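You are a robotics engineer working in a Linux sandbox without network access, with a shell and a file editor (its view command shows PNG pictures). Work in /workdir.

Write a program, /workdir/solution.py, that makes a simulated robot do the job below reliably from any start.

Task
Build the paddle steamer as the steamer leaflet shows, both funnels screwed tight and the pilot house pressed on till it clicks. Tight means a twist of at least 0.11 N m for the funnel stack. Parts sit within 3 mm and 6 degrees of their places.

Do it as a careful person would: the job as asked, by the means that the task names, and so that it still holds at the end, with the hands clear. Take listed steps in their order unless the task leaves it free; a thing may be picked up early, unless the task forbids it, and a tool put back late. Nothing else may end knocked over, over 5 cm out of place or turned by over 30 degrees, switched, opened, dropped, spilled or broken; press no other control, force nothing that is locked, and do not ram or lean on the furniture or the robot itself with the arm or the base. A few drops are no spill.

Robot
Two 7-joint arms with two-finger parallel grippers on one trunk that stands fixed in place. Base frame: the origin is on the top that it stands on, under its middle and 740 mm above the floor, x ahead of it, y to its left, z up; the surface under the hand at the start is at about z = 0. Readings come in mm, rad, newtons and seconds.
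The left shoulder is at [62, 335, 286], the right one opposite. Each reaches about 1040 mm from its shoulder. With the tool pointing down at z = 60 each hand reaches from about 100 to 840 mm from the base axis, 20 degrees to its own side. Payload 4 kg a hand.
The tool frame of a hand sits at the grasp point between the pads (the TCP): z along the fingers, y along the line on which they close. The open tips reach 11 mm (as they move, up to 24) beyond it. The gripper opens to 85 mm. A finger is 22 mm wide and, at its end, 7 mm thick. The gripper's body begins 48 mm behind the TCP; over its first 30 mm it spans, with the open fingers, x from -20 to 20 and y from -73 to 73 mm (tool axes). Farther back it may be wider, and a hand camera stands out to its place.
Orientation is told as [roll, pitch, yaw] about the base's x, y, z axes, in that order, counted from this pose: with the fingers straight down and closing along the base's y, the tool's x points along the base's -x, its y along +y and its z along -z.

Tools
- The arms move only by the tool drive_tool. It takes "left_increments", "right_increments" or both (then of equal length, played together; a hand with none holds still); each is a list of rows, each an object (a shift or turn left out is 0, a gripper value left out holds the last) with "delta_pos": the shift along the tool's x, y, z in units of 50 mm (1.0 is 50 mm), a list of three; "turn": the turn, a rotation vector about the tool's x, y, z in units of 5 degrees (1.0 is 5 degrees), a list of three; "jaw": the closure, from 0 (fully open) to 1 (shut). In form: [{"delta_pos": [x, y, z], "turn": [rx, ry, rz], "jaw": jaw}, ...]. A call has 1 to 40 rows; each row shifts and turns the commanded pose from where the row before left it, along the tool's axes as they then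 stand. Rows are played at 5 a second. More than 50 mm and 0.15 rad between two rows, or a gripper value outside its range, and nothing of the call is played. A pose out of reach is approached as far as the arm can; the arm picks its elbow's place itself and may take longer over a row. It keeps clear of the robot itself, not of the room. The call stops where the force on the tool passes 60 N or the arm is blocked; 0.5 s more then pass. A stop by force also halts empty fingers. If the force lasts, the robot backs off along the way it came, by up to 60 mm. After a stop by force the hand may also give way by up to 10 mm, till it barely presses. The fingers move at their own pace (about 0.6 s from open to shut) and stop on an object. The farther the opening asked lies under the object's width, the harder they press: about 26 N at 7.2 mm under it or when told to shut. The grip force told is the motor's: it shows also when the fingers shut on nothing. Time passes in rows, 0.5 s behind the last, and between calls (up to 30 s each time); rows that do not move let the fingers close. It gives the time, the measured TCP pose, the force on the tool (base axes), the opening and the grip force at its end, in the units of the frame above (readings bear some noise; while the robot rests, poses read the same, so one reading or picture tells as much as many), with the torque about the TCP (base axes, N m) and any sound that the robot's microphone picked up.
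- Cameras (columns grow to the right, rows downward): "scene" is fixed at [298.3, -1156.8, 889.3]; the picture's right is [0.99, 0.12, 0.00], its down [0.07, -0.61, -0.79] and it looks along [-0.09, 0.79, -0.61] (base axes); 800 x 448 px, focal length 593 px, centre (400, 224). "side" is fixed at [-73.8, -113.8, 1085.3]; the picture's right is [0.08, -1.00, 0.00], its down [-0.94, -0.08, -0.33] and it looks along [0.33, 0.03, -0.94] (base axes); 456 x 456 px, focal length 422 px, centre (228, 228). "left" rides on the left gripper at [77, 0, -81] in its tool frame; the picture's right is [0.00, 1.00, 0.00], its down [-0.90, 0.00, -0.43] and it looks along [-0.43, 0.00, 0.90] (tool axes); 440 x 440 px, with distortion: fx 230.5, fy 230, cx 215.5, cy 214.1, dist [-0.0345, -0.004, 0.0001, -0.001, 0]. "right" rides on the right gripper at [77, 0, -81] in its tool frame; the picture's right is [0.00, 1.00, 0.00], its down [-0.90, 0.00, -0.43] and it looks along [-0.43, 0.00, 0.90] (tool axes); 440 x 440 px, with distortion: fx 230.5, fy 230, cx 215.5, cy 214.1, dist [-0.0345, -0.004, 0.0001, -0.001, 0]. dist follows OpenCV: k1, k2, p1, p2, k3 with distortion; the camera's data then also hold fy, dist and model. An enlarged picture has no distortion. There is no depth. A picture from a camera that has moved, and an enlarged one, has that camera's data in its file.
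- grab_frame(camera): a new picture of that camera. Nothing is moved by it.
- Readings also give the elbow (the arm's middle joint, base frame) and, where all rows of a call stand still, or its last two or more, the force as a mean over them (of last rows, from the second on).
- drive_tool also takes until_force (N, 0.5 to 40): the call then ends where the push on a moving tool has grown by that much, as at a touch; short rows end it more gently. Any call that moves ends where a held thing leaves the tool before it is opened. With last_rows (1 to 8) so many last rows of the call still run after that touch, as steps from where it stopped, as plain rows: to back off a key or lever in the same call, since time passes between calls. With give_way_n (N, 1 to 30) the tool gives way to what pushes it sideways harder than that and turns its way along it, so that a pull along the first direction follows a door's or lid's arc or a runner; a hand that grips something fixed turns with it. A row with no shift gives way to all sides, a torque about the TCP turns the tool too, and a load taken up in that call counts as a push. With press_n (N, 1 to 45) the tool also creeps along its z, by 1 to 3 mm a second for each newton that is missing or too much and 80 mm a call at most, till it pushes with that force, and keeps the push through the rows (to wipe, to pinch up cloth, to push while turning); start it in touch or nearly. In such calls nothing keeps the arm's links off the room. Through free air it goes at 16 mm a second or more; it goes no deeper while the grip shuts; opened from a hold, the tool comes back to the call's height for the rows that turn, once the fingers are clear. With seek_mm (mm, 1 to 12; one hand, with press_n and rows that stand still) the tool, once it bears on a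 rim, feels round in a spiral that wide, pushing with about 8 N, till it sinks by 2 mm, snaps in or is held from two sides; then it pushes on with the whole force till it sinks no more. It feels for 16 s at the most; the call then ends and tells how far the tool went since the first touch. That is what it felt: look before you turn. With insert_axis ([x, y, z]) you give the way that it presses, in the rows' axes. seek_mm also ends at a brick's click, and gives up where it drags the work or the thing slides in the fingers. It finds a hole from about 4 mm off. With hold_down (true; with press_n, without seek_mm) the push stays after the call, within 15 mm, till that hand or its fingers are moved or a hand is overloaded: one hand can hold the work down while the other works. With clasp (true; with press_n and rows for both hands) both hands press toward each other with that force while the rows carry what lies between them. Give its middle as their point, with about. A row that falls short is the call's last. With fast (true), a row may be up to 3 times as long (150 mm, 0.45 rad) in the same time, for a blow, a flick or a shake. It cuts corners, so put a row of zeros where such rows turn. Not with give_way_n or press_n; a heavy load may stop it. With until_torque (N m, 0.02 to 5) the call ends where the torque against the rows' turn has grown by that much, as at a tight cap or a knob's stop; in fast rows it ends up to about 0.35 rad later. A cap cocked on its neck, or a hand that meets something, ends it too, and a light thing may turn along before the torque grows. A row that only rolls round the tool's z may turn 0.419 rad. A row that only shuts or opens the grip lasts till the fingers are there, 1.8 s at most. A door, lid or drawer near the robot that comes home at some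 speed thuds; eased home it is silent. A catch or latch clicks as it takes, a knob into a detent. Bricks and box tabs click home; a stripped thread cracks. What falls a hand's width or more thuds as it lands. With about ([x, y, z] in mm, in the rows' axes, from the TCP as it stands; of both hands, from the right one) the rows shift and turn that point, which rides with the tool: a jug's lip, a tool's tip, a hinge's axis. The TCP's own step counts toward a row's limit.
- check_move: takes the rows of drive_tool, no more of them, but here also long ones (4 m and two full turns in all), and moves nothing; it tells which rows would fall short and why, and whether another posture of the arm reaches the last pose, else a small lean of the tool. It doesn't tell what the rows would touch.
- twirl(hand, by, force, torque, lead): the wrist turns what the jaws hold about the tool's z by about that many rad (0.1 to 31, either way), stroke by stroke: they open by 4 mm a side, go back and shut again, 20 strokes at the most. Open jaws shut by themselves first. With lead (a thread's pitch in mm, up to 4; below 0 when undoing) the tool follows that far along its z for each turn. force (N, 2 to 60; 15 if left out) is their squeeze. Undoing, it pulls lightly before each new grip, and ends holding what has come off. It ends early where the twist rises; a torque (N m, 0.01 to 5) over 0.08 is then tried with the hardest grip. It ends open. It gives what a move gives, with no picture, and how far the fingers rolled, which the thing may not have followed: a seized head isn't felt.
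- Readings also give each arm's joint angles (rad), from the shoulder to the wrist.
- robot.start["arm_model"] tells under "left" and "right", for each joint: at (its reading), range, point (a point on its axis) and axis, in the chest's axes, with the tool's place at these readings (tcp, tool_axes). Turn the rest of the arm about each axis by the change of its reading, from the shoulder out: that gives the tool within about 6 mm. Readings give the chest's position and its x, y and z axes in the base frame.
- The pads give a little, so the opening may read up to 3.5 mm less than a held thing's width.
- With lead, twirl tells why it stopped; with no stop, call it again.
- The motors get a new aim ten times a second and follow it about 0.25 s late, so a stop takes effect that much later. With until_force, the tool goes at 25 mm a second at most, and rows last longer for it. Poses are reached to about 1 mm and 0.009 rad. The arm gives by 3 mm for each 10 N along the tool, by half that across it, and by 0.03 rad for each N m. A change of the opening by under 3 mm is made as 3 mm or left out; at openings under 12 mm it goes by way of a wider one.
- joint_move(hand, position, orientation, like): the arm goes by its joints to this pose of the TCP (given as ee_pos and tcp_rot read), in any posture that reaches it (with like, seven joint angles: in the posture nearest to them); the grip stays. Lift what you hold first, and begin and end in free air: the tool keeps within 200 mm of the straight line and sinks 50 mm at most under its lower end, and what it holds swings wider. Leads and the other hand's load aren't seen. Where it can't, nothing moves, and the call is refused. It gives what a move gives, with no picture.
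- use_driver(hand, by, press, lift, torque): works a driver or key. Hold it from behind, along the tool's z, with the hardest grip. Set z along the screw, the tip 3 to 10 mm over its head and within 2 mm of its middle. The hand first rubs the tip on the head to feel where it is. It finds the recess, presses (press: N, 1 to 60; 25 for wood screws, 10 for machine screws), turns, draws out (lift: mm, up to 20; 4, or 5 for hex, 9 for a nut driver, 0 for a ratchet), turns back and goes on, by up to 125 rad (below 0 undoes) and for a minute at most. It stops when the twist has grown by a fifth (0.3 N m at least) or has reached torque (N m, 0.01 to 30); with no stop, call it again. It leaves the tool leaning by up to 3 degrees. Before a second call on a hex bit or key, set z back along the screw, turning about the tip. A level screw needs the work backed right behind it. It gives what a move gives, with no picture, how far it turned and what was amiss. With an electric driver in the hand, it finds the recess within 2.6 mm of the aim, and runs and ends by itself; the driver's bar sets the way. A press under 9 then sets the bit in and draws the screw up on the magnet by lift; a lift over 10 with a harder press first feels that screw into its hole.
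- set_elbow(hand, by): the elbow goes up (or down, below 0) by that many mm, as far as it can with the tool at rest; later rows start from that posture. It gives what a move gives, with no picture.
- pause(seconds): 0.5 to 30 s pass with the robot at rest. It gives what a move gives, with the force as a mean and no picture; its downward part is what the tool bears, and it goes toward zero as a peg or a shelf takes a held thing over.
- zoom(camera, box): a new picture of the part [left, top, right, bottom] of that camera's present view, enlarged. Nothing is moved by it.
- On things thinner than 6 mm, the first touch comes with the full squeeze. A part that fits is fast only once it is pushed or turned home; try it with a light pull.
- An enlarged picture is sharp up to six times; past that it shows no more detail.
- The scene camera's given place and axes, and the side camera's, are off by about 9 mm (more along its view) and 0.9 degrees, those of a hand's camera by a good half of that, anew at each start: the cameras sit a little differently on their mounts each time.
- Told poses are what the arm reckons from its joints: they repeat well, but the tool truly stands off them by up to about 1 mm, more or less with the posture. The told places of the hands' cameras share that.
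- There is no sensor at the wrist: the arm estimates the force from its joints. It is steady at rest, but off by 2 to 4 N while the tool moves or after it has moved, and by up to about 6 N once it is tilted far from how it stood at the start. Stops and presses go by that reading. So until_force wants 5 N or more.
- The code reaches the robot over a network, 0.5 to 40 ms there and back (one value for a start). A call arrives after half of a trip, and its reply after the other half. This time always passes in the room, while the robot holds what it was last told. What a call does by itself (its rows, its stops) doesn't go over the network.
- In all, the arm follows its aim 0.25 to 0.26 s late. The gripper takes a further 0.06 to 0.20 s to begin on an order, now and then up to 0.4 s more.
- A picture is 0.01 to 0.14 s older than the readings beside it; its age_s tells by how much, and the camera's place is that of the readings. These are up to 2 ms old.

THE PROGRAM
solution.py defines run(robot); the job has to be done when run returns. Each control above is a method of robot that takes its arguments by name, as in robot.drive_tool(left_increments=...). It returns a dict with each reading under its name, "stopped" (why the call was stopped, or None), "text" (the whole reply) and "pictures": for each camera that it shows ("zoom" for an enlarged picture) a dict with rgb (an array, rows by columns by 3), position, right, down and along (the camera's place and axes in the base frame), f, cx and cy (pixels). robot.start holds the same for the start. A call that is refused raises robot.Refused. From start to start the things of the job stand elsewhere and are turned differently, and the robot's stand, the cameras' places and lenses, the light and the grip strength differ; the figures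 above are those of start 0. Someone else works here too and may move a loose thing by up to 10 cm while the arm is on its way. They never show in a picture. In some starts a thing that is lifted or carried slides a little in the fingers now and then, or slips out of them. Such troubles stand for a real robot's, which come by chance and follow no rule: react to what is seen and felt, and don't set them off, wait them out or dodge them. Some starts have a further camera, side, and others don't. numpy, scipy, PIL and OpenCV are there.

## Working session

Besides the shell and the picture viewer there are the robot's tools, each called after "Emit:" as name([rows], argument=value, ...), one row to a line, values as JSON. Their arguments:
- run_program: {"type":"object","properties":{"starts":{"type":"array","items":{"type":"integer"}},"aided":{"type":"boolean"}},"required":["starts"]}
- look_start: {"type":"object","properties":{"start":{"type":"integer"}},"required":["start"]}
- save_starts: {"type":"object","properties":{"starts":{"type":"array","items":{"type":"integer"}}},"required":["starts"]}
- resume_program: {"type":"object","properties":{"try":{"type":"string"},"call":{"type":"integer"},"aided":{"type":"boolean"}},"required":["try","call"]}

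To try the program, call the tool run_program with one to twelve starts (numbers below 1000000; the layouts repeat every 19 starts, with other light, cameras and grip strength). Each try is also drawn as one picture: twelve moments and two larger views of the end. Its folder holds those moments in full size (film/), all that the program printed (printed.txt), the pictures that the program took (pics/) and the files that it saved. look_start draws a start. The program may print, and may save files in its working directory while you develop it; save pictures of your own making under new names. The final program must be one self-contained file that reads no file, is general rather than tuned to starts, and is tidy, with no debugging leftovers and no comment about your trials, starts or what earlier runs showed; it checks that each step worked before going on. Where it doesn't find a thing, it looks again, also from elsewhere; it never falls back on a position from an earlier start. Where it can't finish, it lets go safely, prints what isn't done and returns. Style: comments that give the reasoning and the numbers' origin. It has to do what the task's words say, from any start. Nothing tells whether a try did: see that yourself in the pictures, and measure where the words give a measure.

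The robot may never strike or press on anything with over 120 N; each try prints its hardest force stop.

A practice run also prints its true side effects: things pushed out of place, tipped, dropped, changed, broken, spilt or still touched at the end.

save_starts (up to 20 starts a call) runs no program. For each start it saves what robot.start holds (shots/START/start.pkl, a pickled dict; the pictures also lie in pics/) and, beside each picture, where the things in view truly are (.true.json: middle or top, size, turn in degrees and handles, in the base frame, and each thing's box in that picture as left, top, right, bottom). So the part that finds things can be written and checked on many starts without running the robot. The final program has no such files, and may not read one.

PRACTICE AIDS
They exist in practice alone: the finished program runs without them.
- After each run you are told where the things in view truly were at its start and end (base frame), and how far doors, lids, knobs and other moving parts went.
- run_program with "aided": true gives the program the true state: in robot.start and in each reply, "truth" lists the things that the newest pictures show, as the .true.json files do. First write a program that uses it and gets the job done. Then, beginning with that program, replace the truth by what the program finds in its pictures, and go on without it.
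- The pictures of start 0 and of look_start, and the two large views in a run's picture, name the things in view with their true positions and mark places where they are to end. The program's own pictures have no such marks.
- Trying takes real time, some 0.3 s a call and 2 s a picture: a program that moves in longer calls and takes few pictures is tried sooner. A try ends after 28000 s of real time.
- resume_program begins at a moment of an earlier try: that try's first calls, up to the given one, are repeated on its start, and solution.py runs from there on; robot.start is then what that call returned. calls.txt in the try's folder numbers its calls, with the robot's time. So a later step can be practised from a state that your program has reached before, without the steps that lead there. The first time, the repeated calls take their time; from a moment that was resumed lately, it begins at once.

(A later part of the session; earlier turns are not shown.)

```bash
cd /workdir && wc -l src/*.py && cat src/a_geometry.py src/b_shape.py
```

```text
   162 src/a_geometry.py
   172 src/b_shape.py
   183 src/c_parts.py
   291 src/d_vision.py
   313 src/e_arm.py
   208 src/f_world.py
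   131 src/g_plan.py
   211 src/h_eyes.py
   455 src/i_build.py
  2126 total
import collections
import contextlib
import copy
import functools
import itertools

import cv2
import numpy as np
from scipy import ndimage
from scipy.spatial.transform import Rotation

X, Y, Z = np.eye(3)
rad = np.radians


# ----------------------------------------------------------------------------------------------
# Geometry. Lengths are in mm; a pose is a 4 x 4 matrix, and most helpers take stacks of them.
# ----------------------------------------------------------------------------------------------

def norm(v):
    return np.linalg.norm(v, axis=-1)


def unit(v):
    return v / np.maximum(norm(v), 1e-9)[..., None]


def wrap(angle):
    return (angle + np.pi) % (2 * np.pi) - np.pi


def rot(axis, angle):
    """Rotation matrices about one axis."""
    k = np.cross(np.eye(3), unit(np.asarray(axis, float)))
    angle = np.asarray(angle, float)[..., None, None]
    return np.eye(3) + np.sin(angle) * k + (1 - np.cos(angle)) * (k @ k)


def pose(position=(0, 0, 0), axes=np.eye(3)):
    position, axes = np.asarray(position, float), np.asarray(axes, float)
    out = np.zeros(np.broadcast_shapes(position.shape[:-1], axes.shape[:-2]) + (4, 4))
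    out[..., :3, :3], out[..., :3, 3], out[..., 3, 3] = axes, position, 1
    return out


def inverse(T):
    return np.linalg.inv(T)


def apply(T, points):
    return points @ np.swapaxes(T[..., :3, :3], -1, -2) + T[..., None, :3, 3]


def shifted(T, offset):
    return pose(offset) @ T


def nudged(T, step):
    """T moved by step[:3] and turned about its own origin by the rotation vector step[3:]."""
    return pose(T[..., :3, 3] + step[..., :3], Rotation.from_rotvec(step[..., 3:]).as_matrix() @ T[..., :3, :3])


def difference(A, B):
    """The step that nudges B onto A."""
    turn = Rotation.from_matrix(A[..., :3, :3] @ np.swapaxes(B[..., :3, :3], -1, -2)).as_rotvec()
    return np.concatenate([A[..., :3, 3] - B[..., :3, 3], turn], -1)


def swing(a, b):
    """The smallest rotation that turns the direction a onto b."""
    axis = np.cross(a, b)
    return rot(axis if norm(axis) > 1e-6 else np.cross(a, [0.6, 0.8, 0.1]), np.arctan2(norm(axis), np.dot(a, b)))


def degrees_between(a, b):
    return np.degrees(np.arccos(np.clip(np.sum(unit(a) * unit(b), -1), -1, 1)))


class Solids:
    """A set of boxes and (elliptic) cylinders, for clearances and for lines of sight."""

    def __init__(self, poses=(), halves=(), round_=()):
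        self.poses = np.reshape(np.array(poses, float), (-1, 4, 4))
        self.halves = np.reshape(np.array(halves, float), (-1, 3))
        self.round = np.array(round_, bool)

    def __add__(self, other):
        return Solids(np.concatenate([self.poses, other.poses]), np.concatenate([self.halves, other.halves]),
                      np.concatenate([self.round, other.round]))

    def at(self, T):
        return Solids(T @ self.poses, self.halves, self.round)

    def only(self, keep):
        return Solids(self.poses[keep], self.halves[keep], self.round[keep])

    def local(self, points):
        """The points in each solid's own frame: (..., solids, 3)."""
        axes = self.poses[:, :3, :3]
        flat = points @ axes.transpose(1, 0, 2).reshape(3, -1)
        return flat.reshape(points.shape[:-1] + (len(axes), 3)) - np.einsum('si,sij->sj', self.poses[:, :3, 3], axes)

    def distances(self, points):
        """Signed distance of each point from each solid."""
        p = np.abs(self.local(points))
        x, y, z = np.moveaxis(p - self.halves, -1, 0)
        a, b = self.halves[:, 0], self.halves[:, 1]
        u, v = p[..., 0] / a, p[..., 1] / b + 1e-9
        size = np.hypot(u, v)
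        side = np.where(self.round, size * (size - 1) / np.hypot(u / a, v / b),
                        np.hypot(np.maximum(x, 0), np.maximum(y, 0)) + np.minimum(np.maximum(x, y), 0))
        return np.hypot(np.maximum(side, 0), np.maximum(z, 0)) + np.minimum(np.maximum(side, z), 0)

    def clearance(self, points, radii=0.0, reach=40.0):
        """For each ball its distance from the nearest solid, counted up to reach."""
        flat = points.reshape(-1, 3)
        radii = np.broadcast_to(radii, points.shape[:-1]).ravel()
        best = np.full(len(flat), float(reach))
        extents = np.einsum('sij,sj->si', np.abs(self.poses[:, :3, :3]), self.halves) + reach
        low, high = (flat - radii[:, None]).T.copy(), (flat + radii[:, None]).T.copy()
        for k, (centre, extent) in enumerate(zip(self.poses[:, :3, 3], extents)):
            near = np.flatnonzero(low[2] < centre[2] + extent[2])
            for i in (0, 1):
                near = near[(low[i, near] < centre[i] + extent[i]) & (high[i, near] > centre[i] - extent[i])]
            if len(near):
                best[near] = np.minimum(best[near], self.only([k]).distances(flat[near])[:, 0] - radii[near])
        return best.reshape(points.shape[:-1])

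    def near(self, eye, points):
        """The solids that may lie between the eye and the points, judged by their bounding balls."""
        if not len(points):
            return Solids()
        middle = points.mean(0)
        way, centres = eye - middle, self.poses[:, :3, 3] - middle
        off = centres - np.clip(centres @ way / (way @ way), 0, 1)[:, None] * way
        return self.only(norm(off) < norm(self.halves) + norm(points - middle).max())

    def hide(self, eye, points, shrink=0.0):
        """Which of the points cannot be seen from the eye."""
        halves = self.halves - shrink
        keep = (halves > 0).all(1)
        solids, halves = self.only(keep), halves[keep]
        start = solids.local(points) / halves
        way = solids.local(eye) / halves - start + 1e-9
        t0, t1 = (-1 - start) / way, (1 - start) / way
        enter, leave = np.minimum(t0, t1), np.maximum(t0, t1)
        a = (way[..., :2] ** 2).sum(-1)
        b = (way[..., :2] * start[..., :2]).sum(-1)
        root = np.sqrt(np.maximum(b * b - a * ((start[..., :2] ** 2).sum(-1) - 1), 0))
        enter = np.maximum(enter.max(-1), np.where(solids.round, (-b - root) / a, 0))
        leave = np.minimum(leave.min(-1), np.where(solids.round, (-b + root) / a, 1))
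        return (np.maximum(enter, 0) < np.minimum(leave, 1)).any(-1)


def block(low, high, round_=False):
    low, high = np.array(low, float), np.array(high, float)
    return Solids(pose((low + high) / 2), (high - low) / 2, [round_])


def rod(a, b, radius):
    return Solids(pose((a + b) / 2, swing(Z, unit(b - a))), [radius, radius, norm(b - a) / 2], [True])


# ----------------------------------------------------------------------------------------------
# Shapes. A part is a list of pieces; its edges and its coloured surface follow from that list.
# ----------------------------------------------------------------------------------------------

class Piece:
    """A box or a cylinder that runs along its own z from z0 to z1. taper scales its top face.
    A piece of paint (a window, the mouth of a hole) shows in pictures but is not in the way."""

    def __init__(self, colour, x, y, z0, z1, half_x, half_y, round_, taper=(1, 1), axes=np.eye(3), paint=False):
        self.colour, self.round, self.paint = colour, round_, paint
        self.pose = pose(axes=axes) @ pose([x, y, (z0 + z1) / 2])
        self.half = np.array([half_x, half_y, (z1 - z0) / 2], float)
        self.taper = np.array(taper, float)
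        self.runs_into = {}  # the next sections of a turned part, below (-1) and above (1)

    def at(self, T):
        piece = copy.copy(self)
        piece.pose = T @ self.pose
        return piece

    def section(self, z):
        return self.half[:2] * (1 + (self.taper - 1) * (z[..., None] / self.half[2] + 1) / 2)

    def contains(self, points):
        p = apply(inverse(self.pose), points)
        uv = np.abs(p[:, :2]) / np.maximum(self.section(p[:, 2]), 1e-6)
        return (np.abs(p[:, 2]) < self.half[2]) & ((norm(uv) if self.round else uv.max(1)) < 1)

    def wall(self, uv, outward, z):
        """Points and normals of the side wall, at the places uv of the unit outline."""
        size = np.maximum(self.section(z), 1e-3)
        flat = unit(outward / size)
        slope = (flat * uv * self.half[:2] * (self.taper - 1)).sum(-1) / (2 * self.half[2])
        return np.c_[uv * size, z], unit(np.c_[flat, -slope])

    def outline(self, step):
        """Places round the unit outline, their outward directions and their spacing in mm."""
        if self.round:
            count = max(12, 4 * round(np.pi * self.half[:2].mean() / 2 / step))
            angle = (np.arange(count) + 0.5) * 2 * np.pi / count
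            uv = np.c_[np.cos(angle), np.sin(angle)]
            return uv, uv, norm(uv[:, ::-1] * self.half[:2]) * 2 * np.pi / count
        rows = []
        for axis, sign in itertools.product((0, 1), (-1, 1)):
            along = spread(1, step / self.half[1 - axis])
            outward = sign * np.eye(2)[axis]
            rows += [(*(outward + t * np.eye(2)[1 - axis]), *outward, 2 * self.half[1 - axis] / len(along))
                     for t in along]
        rows = np.array(rows)
        return rows[:, :2], rows[:, 2:4], rows[:, 4]

    def edges(self, step):
        """Rows of (point, the normals of the two faces that meet there), and which of them are soft:
        mere bends in a turned part, which show only where they form its outline."""
        uv, outward, _ = self.outline(step)
        rows, soft = [], []
        for sign in (-1, 1):
            points, normals = self.wall(uv, outward, np.full(len(uv), sign * self.half[2]))
            other = self.runs_into.get(sign)
            beyond = other.wall(uv, outward, np.zeros(len(uv)))[1] if other else np.tile(sign * Z, (len(uv), 1))
            rows.append(np.stack([points, normals, beyond], 1))
            soft += [bool(other) and other.colour == self.colour] * len(uv)
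        if not self.round:
            z = spread(self.half[2], step)
            for corner in itertools.product((-1, 1), (-1, 1)):
                uv = np.tile(corner, (len(z), 1))
                points, first = self.wall(uv, uv * [1, 0], z)
                rows.append(np.stack([points, first, self.wall(uv, uv * [0, 1], z)[1]], 1))
        rows = np.concatenate(rows) @ self.pose[:3, :3].T
        rows[:, 0] += self.pose[:3, 3]
        return rows, np.pad(soft, (0, len(rows) - len(soft)))

    def surface(self, step):
        """Points, normals and areas that cover the piece."""
        uv, outward, length = self.outline(step)
        levels = spread(self.half[2], step)
        rows = [np.c_[np.hstack(self.wall(uv, outward, np.full(len(uv), z))), length * 2 * self.half[2] / len(levels)]
                for z in levels]
        for sign in (-1, 1):
            size = self.section(np.array(sign * self.half[2]))
            xy = np.array(list(itertools.product(spread(size[0], step), spread(size[1], step))))
            area = 4 * size.prod() / len(xy)
            xy = xy[norm(xy / np.maximum(size, 1e-6)) < (1 if self.round else 2)]
            rows.append(np.c_[xy, np.tile([sign * self.half[2], 0, 0, sign, area], (len(xy), 1))])
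        rows = np.concatenate(rows)
        return apply(self.pose, rows[:, :3]), rows[:, 3:6] @ self.pose[:3, :3].T, rows[:, 6]


def spread(half, step):
    """The middles of equal cells, about step long, that fill the range from -half to half."""
    count = max(1, round(2 * half / step))
    return ((np.arange(count) + 0.5) / count * 2 - 1) * half


def box(colour, x0, x1, y0, y1, z0, z1, **more):
    return Piece(colour, (x0 + x1) / 2, (y0 + y1) / 2, z0, z1, abs(x1 - x0) / 2, abs(y1 - y0) / 2, False, **more)


def turned(colours, profile, x=0, y=0, **more):
    """A part off the lathe, from its (z, radius) profile; in one colour, or with one for each section."""
    pieces = [Piece(colour, x, y, z0, z1, r0, r0, True, (r1 / r0, r1 / r0), **more)
              for colour, (z0, r0), (z1, r1) in zip(np.resize(colours, len(profile)), profile, profile[1:])]
    for below, above in zip(pieces, pieces[1:]):
        below.runs_into[1], above.runs_into[-1] = above, below
    return pieces


class Shape:
    """What the cameras can see of a part, and what is in the way of the hand."""

    def __init__(self, pieces, step):
        self.pieces, self.step = pieces, step
        bodies = [p for p in pieces if not p.paint]
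        self.solids = Solids([p.pose for p in bodies], [p.half * [*np.maximum(p.taper, 1), 1] for p in bodies],
                             [p.round for p in bodies])
        self.core = Solids(self.solids.poses, [p.half * [*np.minimum(p.taper, 1), 1] for p in bodies],
                           self.solids.round)
        self.outlines = [(p.colour, p.edges(step)[0][:, 0]) for p in bodies]
        edges, skin = [], []
        for piece in pieces:
            rows, soft = piece.edges(step)
            p, a, b = rows[:, 0], 0.2 * rows[:, 1], 0.2 * rows[:, 2]
            # No edge shows where a face runs on into another piece of the same colour.
            alike = [other for other in pieces if other is not piece and other.colour == piece.colour]
            seam = self.inside(p + 0.5 * a - 2 * b, alike) | self.inside(p + 0.5 * b - 2 * a, alike)
            keep = ~self.inside(p + a + b, bodies) if piece.paint else soft | ~seam
            edges.append((rows[keep], soft[keep], np.full(keep.sum(), piece.colour)))
            points, normals, areas = piece.surface(2 * step)
            bare = ~self.inside(points + 0.03 * normals, [other for other in pieces if other is not piece])
            skin.append((points[bare], normals[bare], areas[bare], np.full(bare.sum(), piece.colour)))
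        self.edges, self.soft, self.edge_colours = map(np.concatenate, zip(*edges))
        self.points, self.normals, self.areas, self.colours = map(np.concatenate, zip(*skin))
        self.corners = self.edges[:, 0]
        self.middle = (self.corners.min(0) + self.corners.max(0)) / 2
        self.radius = norm(self.corners - self.middle).max()
        limbs = [(piece.pose, z, piece.section(z)[0], piece.half[0] * (piece.taper[0] - 1) / (2 * piece.half[2]),
                  piece.colour) for piece in bodies if piece.round and piece.half[0] == piece.half[1]
                 for z in spread(piece.half[2], step)]
        self.limbs = [np.array(column) for column in zip(*limbs)]

    @staticmethod
    def inside(points, pieces):
        return np.any([np.zeros(len(points), bool)] + [piece.contains(points) for piece in pieces], 0)

    def contour(self, eye):
        """The edges that face an eye (in the part's frame): points, tangents, outward directions
        (zero for a crease between two visible faces) and colours."""
        points, first, second = np.moveaxis(self.edges, 1, 0)
        sight = unit(eye - points)
        facing = np.stack([(first * sight).sum(1), (second * sight).sum(1)])
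        outward = (first + second) * (facing.min(0) < 0)[:, None]
        keep = np.where(self.soft, facing.prod(0) < 0, facing.max(0) > 0.12)
        out = [[points[keep]], [unit(np.cross(first, second))[keep]], [outward[keep]], [self.edge_colours[keep]]]
        if self.limbs:
            # The outline of a turned piece lies where its normal is square to the line of sight.
            poses, z, radius, slope, colours = self.limbs
            local = np.einsum('nij,ni->nj', poses[:, :3, :3], eye - poses[:, :3, 3])
            cosine = (radius - slope * (z - local[:, 2])) / np.maximum(norm(local[:, :2]), 1e-6)
            keep = np.abs(cosine) < 0.9
            for sign in (-1, 1):
                angle = np.arctan2(local[:, 1], local[:, 0]) + sign * np.arccos(np.clip(cosine, -1, 1))
                radial = np.c_[np.cos(angle), np.sin(angle), 0 * angle]
                rows = np.stack([radial * radius[:, None] + z[:, None] * Z, unit(radial * slope[:, None] + Z), radial])
                rows = np.einsum('nij,knj->kni', poses[:, :3, :3], rows)
                rows[0] += poses[:, :3, 3]
                for target, column in zip(out, [*rows, colours]):
                    target.append(column[keep])
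        points, tangents, outward, colours = map(np.concatenate, out)
        seen = ~self.core.hide(eye, points, 0.25)
        return points[seen], tangents[seen], outward[seen], colours[seen]
```

```bash
cd /workdir && cat src/c_parts.py
```

```text
# ----------------------------------------------------------------------------------------------
# The kit. All sizes are measured on the parts; their places and their order are the leaflet's.
# A part's x runs towards the bow and its z upwards, as it sits in the finished steamer.
# ----------------------------------------------------------------------------------------------

TABLE, BOARD, BLUE, WHITE, WOOD, ORANGE, YELLOW, RED, BROWN, BLACK, PANE = range(11)
POSTS = (-54, -2)  # the two threaded posts along the hull, 10 mm thick
POST_TOP = 108.2
THREAD_PITCH = 3.0
FLAG_TIP = 23.8  # from the staff's axis
LEVELS = np.array([0.0, 9.0, 17.0, 24.0])  # the heights of the table, the boards, their rails and the hull
ALONG_Y = rot(X, -np.pi / 2)
QUARTERS = rot(Z, rad([0, 90, 180, 270]))
ANY_TURN = rot(Z, rad(np.arange(0, 360, 15)))
HALF_TURNS = np.array([np.eye(3), rot(Z, np.pi), rot(X, np.pi), rot(Y, np.pi)])


class Pinch:
    """Two opposite faces that the jaws can hold. They close along the y of axes; places (x, z) are where
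    the pads can touch, and aims are the places at which the finger tips are aimed. A hold has to cover
    at least that share of the places that a pad can cover. leans: the fingers' angles from straight down.
    lying: it serves only for a part that lies."""

    def __init__(self, width, places, aims, axes=np.eye(3), least=0.2, leans=range(0, 360, 15), lying=False):
        self.width, self.least, self.lying = width, least, lying
        self.tools = np.concatenate([axes @ rot(Y, rad(leans)) @ flip for flip in HALF_TURNS[2:]])
        self.places, self.aims = (np.array([(x, 0, z) for x in xs for z in zs], float) @ axes.T
                                  for xs, zs in (places, aims))


class Kind:
    """A kind of part.
    colour     what to look for first
    rests      the directions that can point up when it lies, by how many quarter turns they are from upright
    same       turns about its middle that change nothing; alike: turns that change little in a picture
    seatings   turns that it may have on its seat
    entry      how far above its seat it first meets the posts, peg or socket that guide it"""

    def __init__(self, name, pieces, step, colour, rests, pinches=(), same=HALF_TURNS[:1], alike=HALF_TURNS[:1],
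                 entry=0.0):
        self.name, self.colour, self.rests, self.pinches, self.entry = name, colour, rests, pinches, entry
        self.shape = Shape(pieces, step)
        self.round = len(same) >= len(ANY_TURN)
        middle = self.shape.middle * (Z if self.round else 1)
        self.same, self.alike = (pose(middle - turns @ middle, turns) for turns in (same, alike))
        self.seatings = self.same


def mouth(radius, z, x=0, y=0, colour=BLACK):
    return turned(colour, [(z - 0.05, radius), (z + 0.05, radius)], x, y, paint=True)


def peg(radius, z0, z1, x, y=0, chamfer=1.5):
    return turned(WOOD, [(z0, radius), (z1 - chamfer, radius), (z1, radius - min(chamfer, 1.4))], x, y)


def round_pinches(width, z0, z1, **more):
    return [Pinch(width, ([0], np.arange(z0, z1 + 0.1)), ([0], np.arange(z0 + 2, z1, 5.0)), axes, 0.45, **more)
            for axes in ANY_TURN[:12]]


def end_pinch(z0, z1, radius):
    """Holds a lying round part by its two ends, to fetch it away from a wall."""
    pinch = Pinch(z1 - z0, (spread(radius, 2), spread(radius, 2)), ([0], [-3]), rot(X, np.pi / 2), least=0.6)
    pinch.places[:, 2] = pinch.aims[:, 2] = (z0 + z1) / 2
    return pinch


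def hull_kind():
    pieces = [box(BLUE, -92.2, 87.5, -38, 38, 0, 24), Piece(BLUE, 87.5, 0, 0, 24, 72.5, 38, True), *peg(3, 24, 34, 144)]
    for side in (-1, 1):
        pieces += [box(BLUE, -160, -92.2, side * 24.2, side * 38, 0, 24), *mouth(10.2, 24, 106, side * 16, BLUE)]
        pieces += [Piece(WOOD, -135.3 + x, side * 31, 24, 41, 5.1, 7, False, (0.65, 1)) for x in (-8.65, 8.65)]
    for x in POSTS:
        pieces += peg(5, 24, POST_TOP, x, chamfer=3.3)
    return Kind("hull", pieces, 3, BLUE, [[Z]], alike=HALF_TURNS[:2])


def storey_kind(name, colour, size, seat, nose=0.0, panes=None, more=()):
    """A block or a deck that slides down over both posts. panes: count, spacing, width, foot and head."""
    (a, b), height, holes = np.array(size[:2]) / 2, size[2], [x - seat[0] for x in POSTS]
    pieces = [box(colour, -a, a - nose, -b, b, 0, height), *more]
    pieces += [piece for x in holes for z in (0, height) for piece in mouth(5.4, z, x)]
    places, aims = spread(a, 3), np.arange(-32.0, 33, 8)
    pinches = [Pinch(2 * b, (places[places < a - nose], spread(height / 2, 1.5) + height / 2),
                     (aims, np.arange(height - 5.0, 0, -10)), least=0.15)]
    if nose:
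        pieces.append(Piece(colour, a - nose, 0, 0, height, nose, b, True))
        return Kind(name, pieces, 3, colour, [[Z]], pinches, alike=HALF_TURNS[:2], entry=POST_TOP - seat[2])
    count, spacing, width, foot, head = panes
    pieces += [box(PANE, x - width / 2, x + width / 2, y - 0.05, y + 0.05, foot, head, paint=True)
               for x in spread(count * spacing / 2, spacing) for y in (-b, b)]
    # A block that has tumbled is righted by way of standing on its end, held near the other end.
    ends = [-a + 20, a - 20]
    pinches += [Pinch(2 * b, (places, spread(height / 2, 3) + height / 2), (ends, [height / 2])),
                Pinch(height, (places, spread(b, 3)), (ends, [0]), rot(X, np.pi / 2))]
    pinches[-1].places[:, 2] = pinches[-1].aims[:, 2] = height / 2
    return Kind(name, pieces, 3, colour, [[Z], [X, -X], [Y, -Y, -Z]], pinches, alike=HALF_TURNS,
                entry=POST_TOP - seat[2])


def wheel_kind():
    pieces = [box(RED, -25, 25, -22, 22, -1.9, 1.9, axes=rot(Y, rad(22.5 + 45 * k))) for k in range(4)]
    pieces += turned(RED, [(-22, 12.2), (22, 12.2)], axes=ALONG_Y)
    pieces += turned(WOOD, [(-38, 2.1), (-37, 3), (-22, 3)], axes=ALONG_Y)
    pieces += turned(WOOD, [(22, 3), (37, 3), (38, 2.1)], axes=ALONG_Y)
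    # It is held across its diameter, where each pad lies on the edges of two paddles. Where it lies too
    # close to a wall for that, it is first fetched out by the ends of its axle.
    ends = Pinch(76, ([-1, 1], [-1, 1]), ([0], [-3]), least=0.9)
    across = Pinch(47.6, (spread(22, 3), [-9.5, 9.5]), ([0], [-9, 0]), QUARTERS[1], least=0.7)
    spins = rot(Y, rad(np.arange(0, 360, 15)))
    spins = np.concatenate([spins, spins @ HALF_TURNS[1]])
    kind = Kind("paddle wheel", pieces, 2, RED, [[Z], [0.82 * Y + 0.57 * Z]], [across, ends], same=spins[::3],
                alike=rot(Y, rad([0, 15, -15])), entry=19)
    kind.seatings = pose(axes=spins)
    return kind


def barrel_kind():
    half = [(6, 10.7), (8, 10.15), (14, 9.4), (15, 8.5)]
    pieces = turned([BROWN, BROWN, BLACK, BROWN, BROWN, BLACK, BROWN, BROWN],
                    [(-z, radius) for z, radius in reversed(half)] + [(0, 11.3)] + half)
    return Kind("barrel", pieces, 1.5, BROWN, [[Z, -Z], [X]], [*round_pinches(22.4, -6, 6), end_pinch(-15, 15, 6)],
                same=np.concatenate([ANY_TURN, ANY_TURN @ HALF_TURNS[2]]),
                alike=np.concatenate([HALF_TURNS[:1], ANY_TURN[:12:3] @ rot(Y, np.pi / 2)]), entry=5.5)


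def funnel_kind():
    pieces = turned([BLACK, RED, BLACK, BLACK, BLACK, BLACK],
                    [(0, 11), (36, 11), (42, 11.1), (44, 11.1), (49.7, 13), (52.2, 13), (53, 12.5)]) + mouth(5.35, 0)
    # It is held aslant by its shaft to stand it up, and from above by its crown to screw it on.
    pinches = round_pinches(22, 8, 42, leans=np.r_[30:151:15, 210:331:15]) + round_pinches(26, 44, 53, leans=[0])
    return Kind("funnel", pieces, 1.5, RED, [[Z], [unit(X + 0.04 * Z)], [-Z]], [*pinches, end_pinch(0, 53, 8)], same=ANY_TURN,
                alike=HALF_TURNS[::2], entry=12)


def house_kind():
    pieces = [box(WHITE, -13, 13, -13, 13, 0, 26), box(RED, -14.9, 14.9, -14.9, 14.9, 26, 30), *mouth(4.9, 0)]
    pieces += [box(PANE, -9, 9, 12.95, 13.05, 12, 22, paint=True, axes=axes) for axes in QUARTERS]
    pinches = [Pinch(30, (spread(15, 2), [26.5, 28, 29.5]), ([-8, 0, 8], [28, 18]), axes) for axes in QUARTERS[:2]]
    return Kind("pilot house", pieces, 1.5, RED, [[Z], [unit(X + 0.07 * Z)], [-Z]], pinches, same=QUARTERS, entry=9)


def flagstaff_kind():
    pieces = turned(WOOD, [(0, 7), (16, 7), (19.2, 2.5), (70, 2.5)]) + mouth(3.25, 0)
    pieces.append(box(RED, 52.5, 68, -1, 1, 2.5, FLAG_TIP, taper=(0.02, 1), axes=rot(Y, -np.pi / 2)))
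    # Upright, the flag passes between the fingers only edge on. Lying, it is moved by its foot or its staff,
    # and stood up by one corner of the pads on the staff, as the other corner has to clear the table in the end.
    pinches = [round_pinches(14, 0, 16)[k] for k in (0, 1, 11)]
    for axes in rot(Z, rad(np.arange(0, 360, 6))):
        pinches += [Pinch(5, ([0], np.arange(22, 50)), ([1, 3], [26, 32]), axes, 0.06, (45, 55, 70, 90), lying=True),
                    Pinch(14, ([0], np.arange(17)), ([0], [3, 9]), axes, 0.45, (75, 90, 105), lying=True)]
    return Kind("flagstaff", pieces, 1.5, WOOD, [[Z], [Y, -Y, X, -X]], pinches, alike=ANY_TURN[::2], entry=10)


def board_kind():
    pieces = [box(BOARD, -130, 130, -140, 140, 0, 9), *peg(3, 9, 18, 85, 95)]
    pieces += [box(WOOD, x - 4.5, x + 4.5, -45, 35, 9, 17) for x in (-40, 45)]
    return Kind("board", pieces, 6, BOARD, [[Z]], alike=QUARTERS)


HULL, TRAY, WHEEL, BARREL = hull_kind(), board_kind(), wheel_kind(), barrel_kind()
FUNNEL, HOUSE, FLAGSTAFF = funnel_kind(), house_kind(), flagstaff_kind()
SEATS = {"saloon": (-7, 0, 24), "deck": (-4.5, 0, 54), "berth": (-8, 0, 62), "roof": (-3, 0, 88)}
SALOON = storey_kind("saloon block", WHITE, (140, 52, 30), SEATS["saloon"], panes=(6, 22, 12, 13, 25))
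DECK = storey_kind("promenade deck", ORANGE, (165, 60, 8), SEATS["deck"], nose=18.4)
BERTH = storey_kind("berth block", YELLOW, (124, 42, 26), SEATS["berth"], panes=(5, 24, 11, 11, 21))
ROOF = storey_kind("roof", RED, (150, 56, 8), SEATS["roof"], nose=17.2, more=peg(4, 8, 17, 47))


@functools.cache
def steamer_kind(parts):
    """The hull with parts that are built in, as one rigid shape."""
    pieces = HULL.shape.pieces + [piece.at(part.seat) for part in parts for piece in part.kind.shape.pieces]
    return Kind("steamer", pieces, HULL.shape.step, BLUE, HULL.rests, alike=HALF_TURNS[:2])


# The leaflet's steps in their order, with each part's seat in the hull's frame.
STEPS = [(kind, pose(seat)) for kind, seat in (
    (BARREL, (106, 16, 33.5)), (BARREL, (106, -16, 33.5)), (WHEEL, (-135.3, 0, 30)),
    (SALOON, SEATS["saloon"]), (DECK, SEATS["deck"]), (BERTH, SEATS["berth"]), (ROOF, SEATS["roof"]),
    (FUNNEL, (POSTS[0], 0, 96)), (FUNNEL, (POSTS[1], 0, 96)), (FLAGSTAFF, (144, 0, 24)), (HOUSE, (44, 0, 96)))]
```

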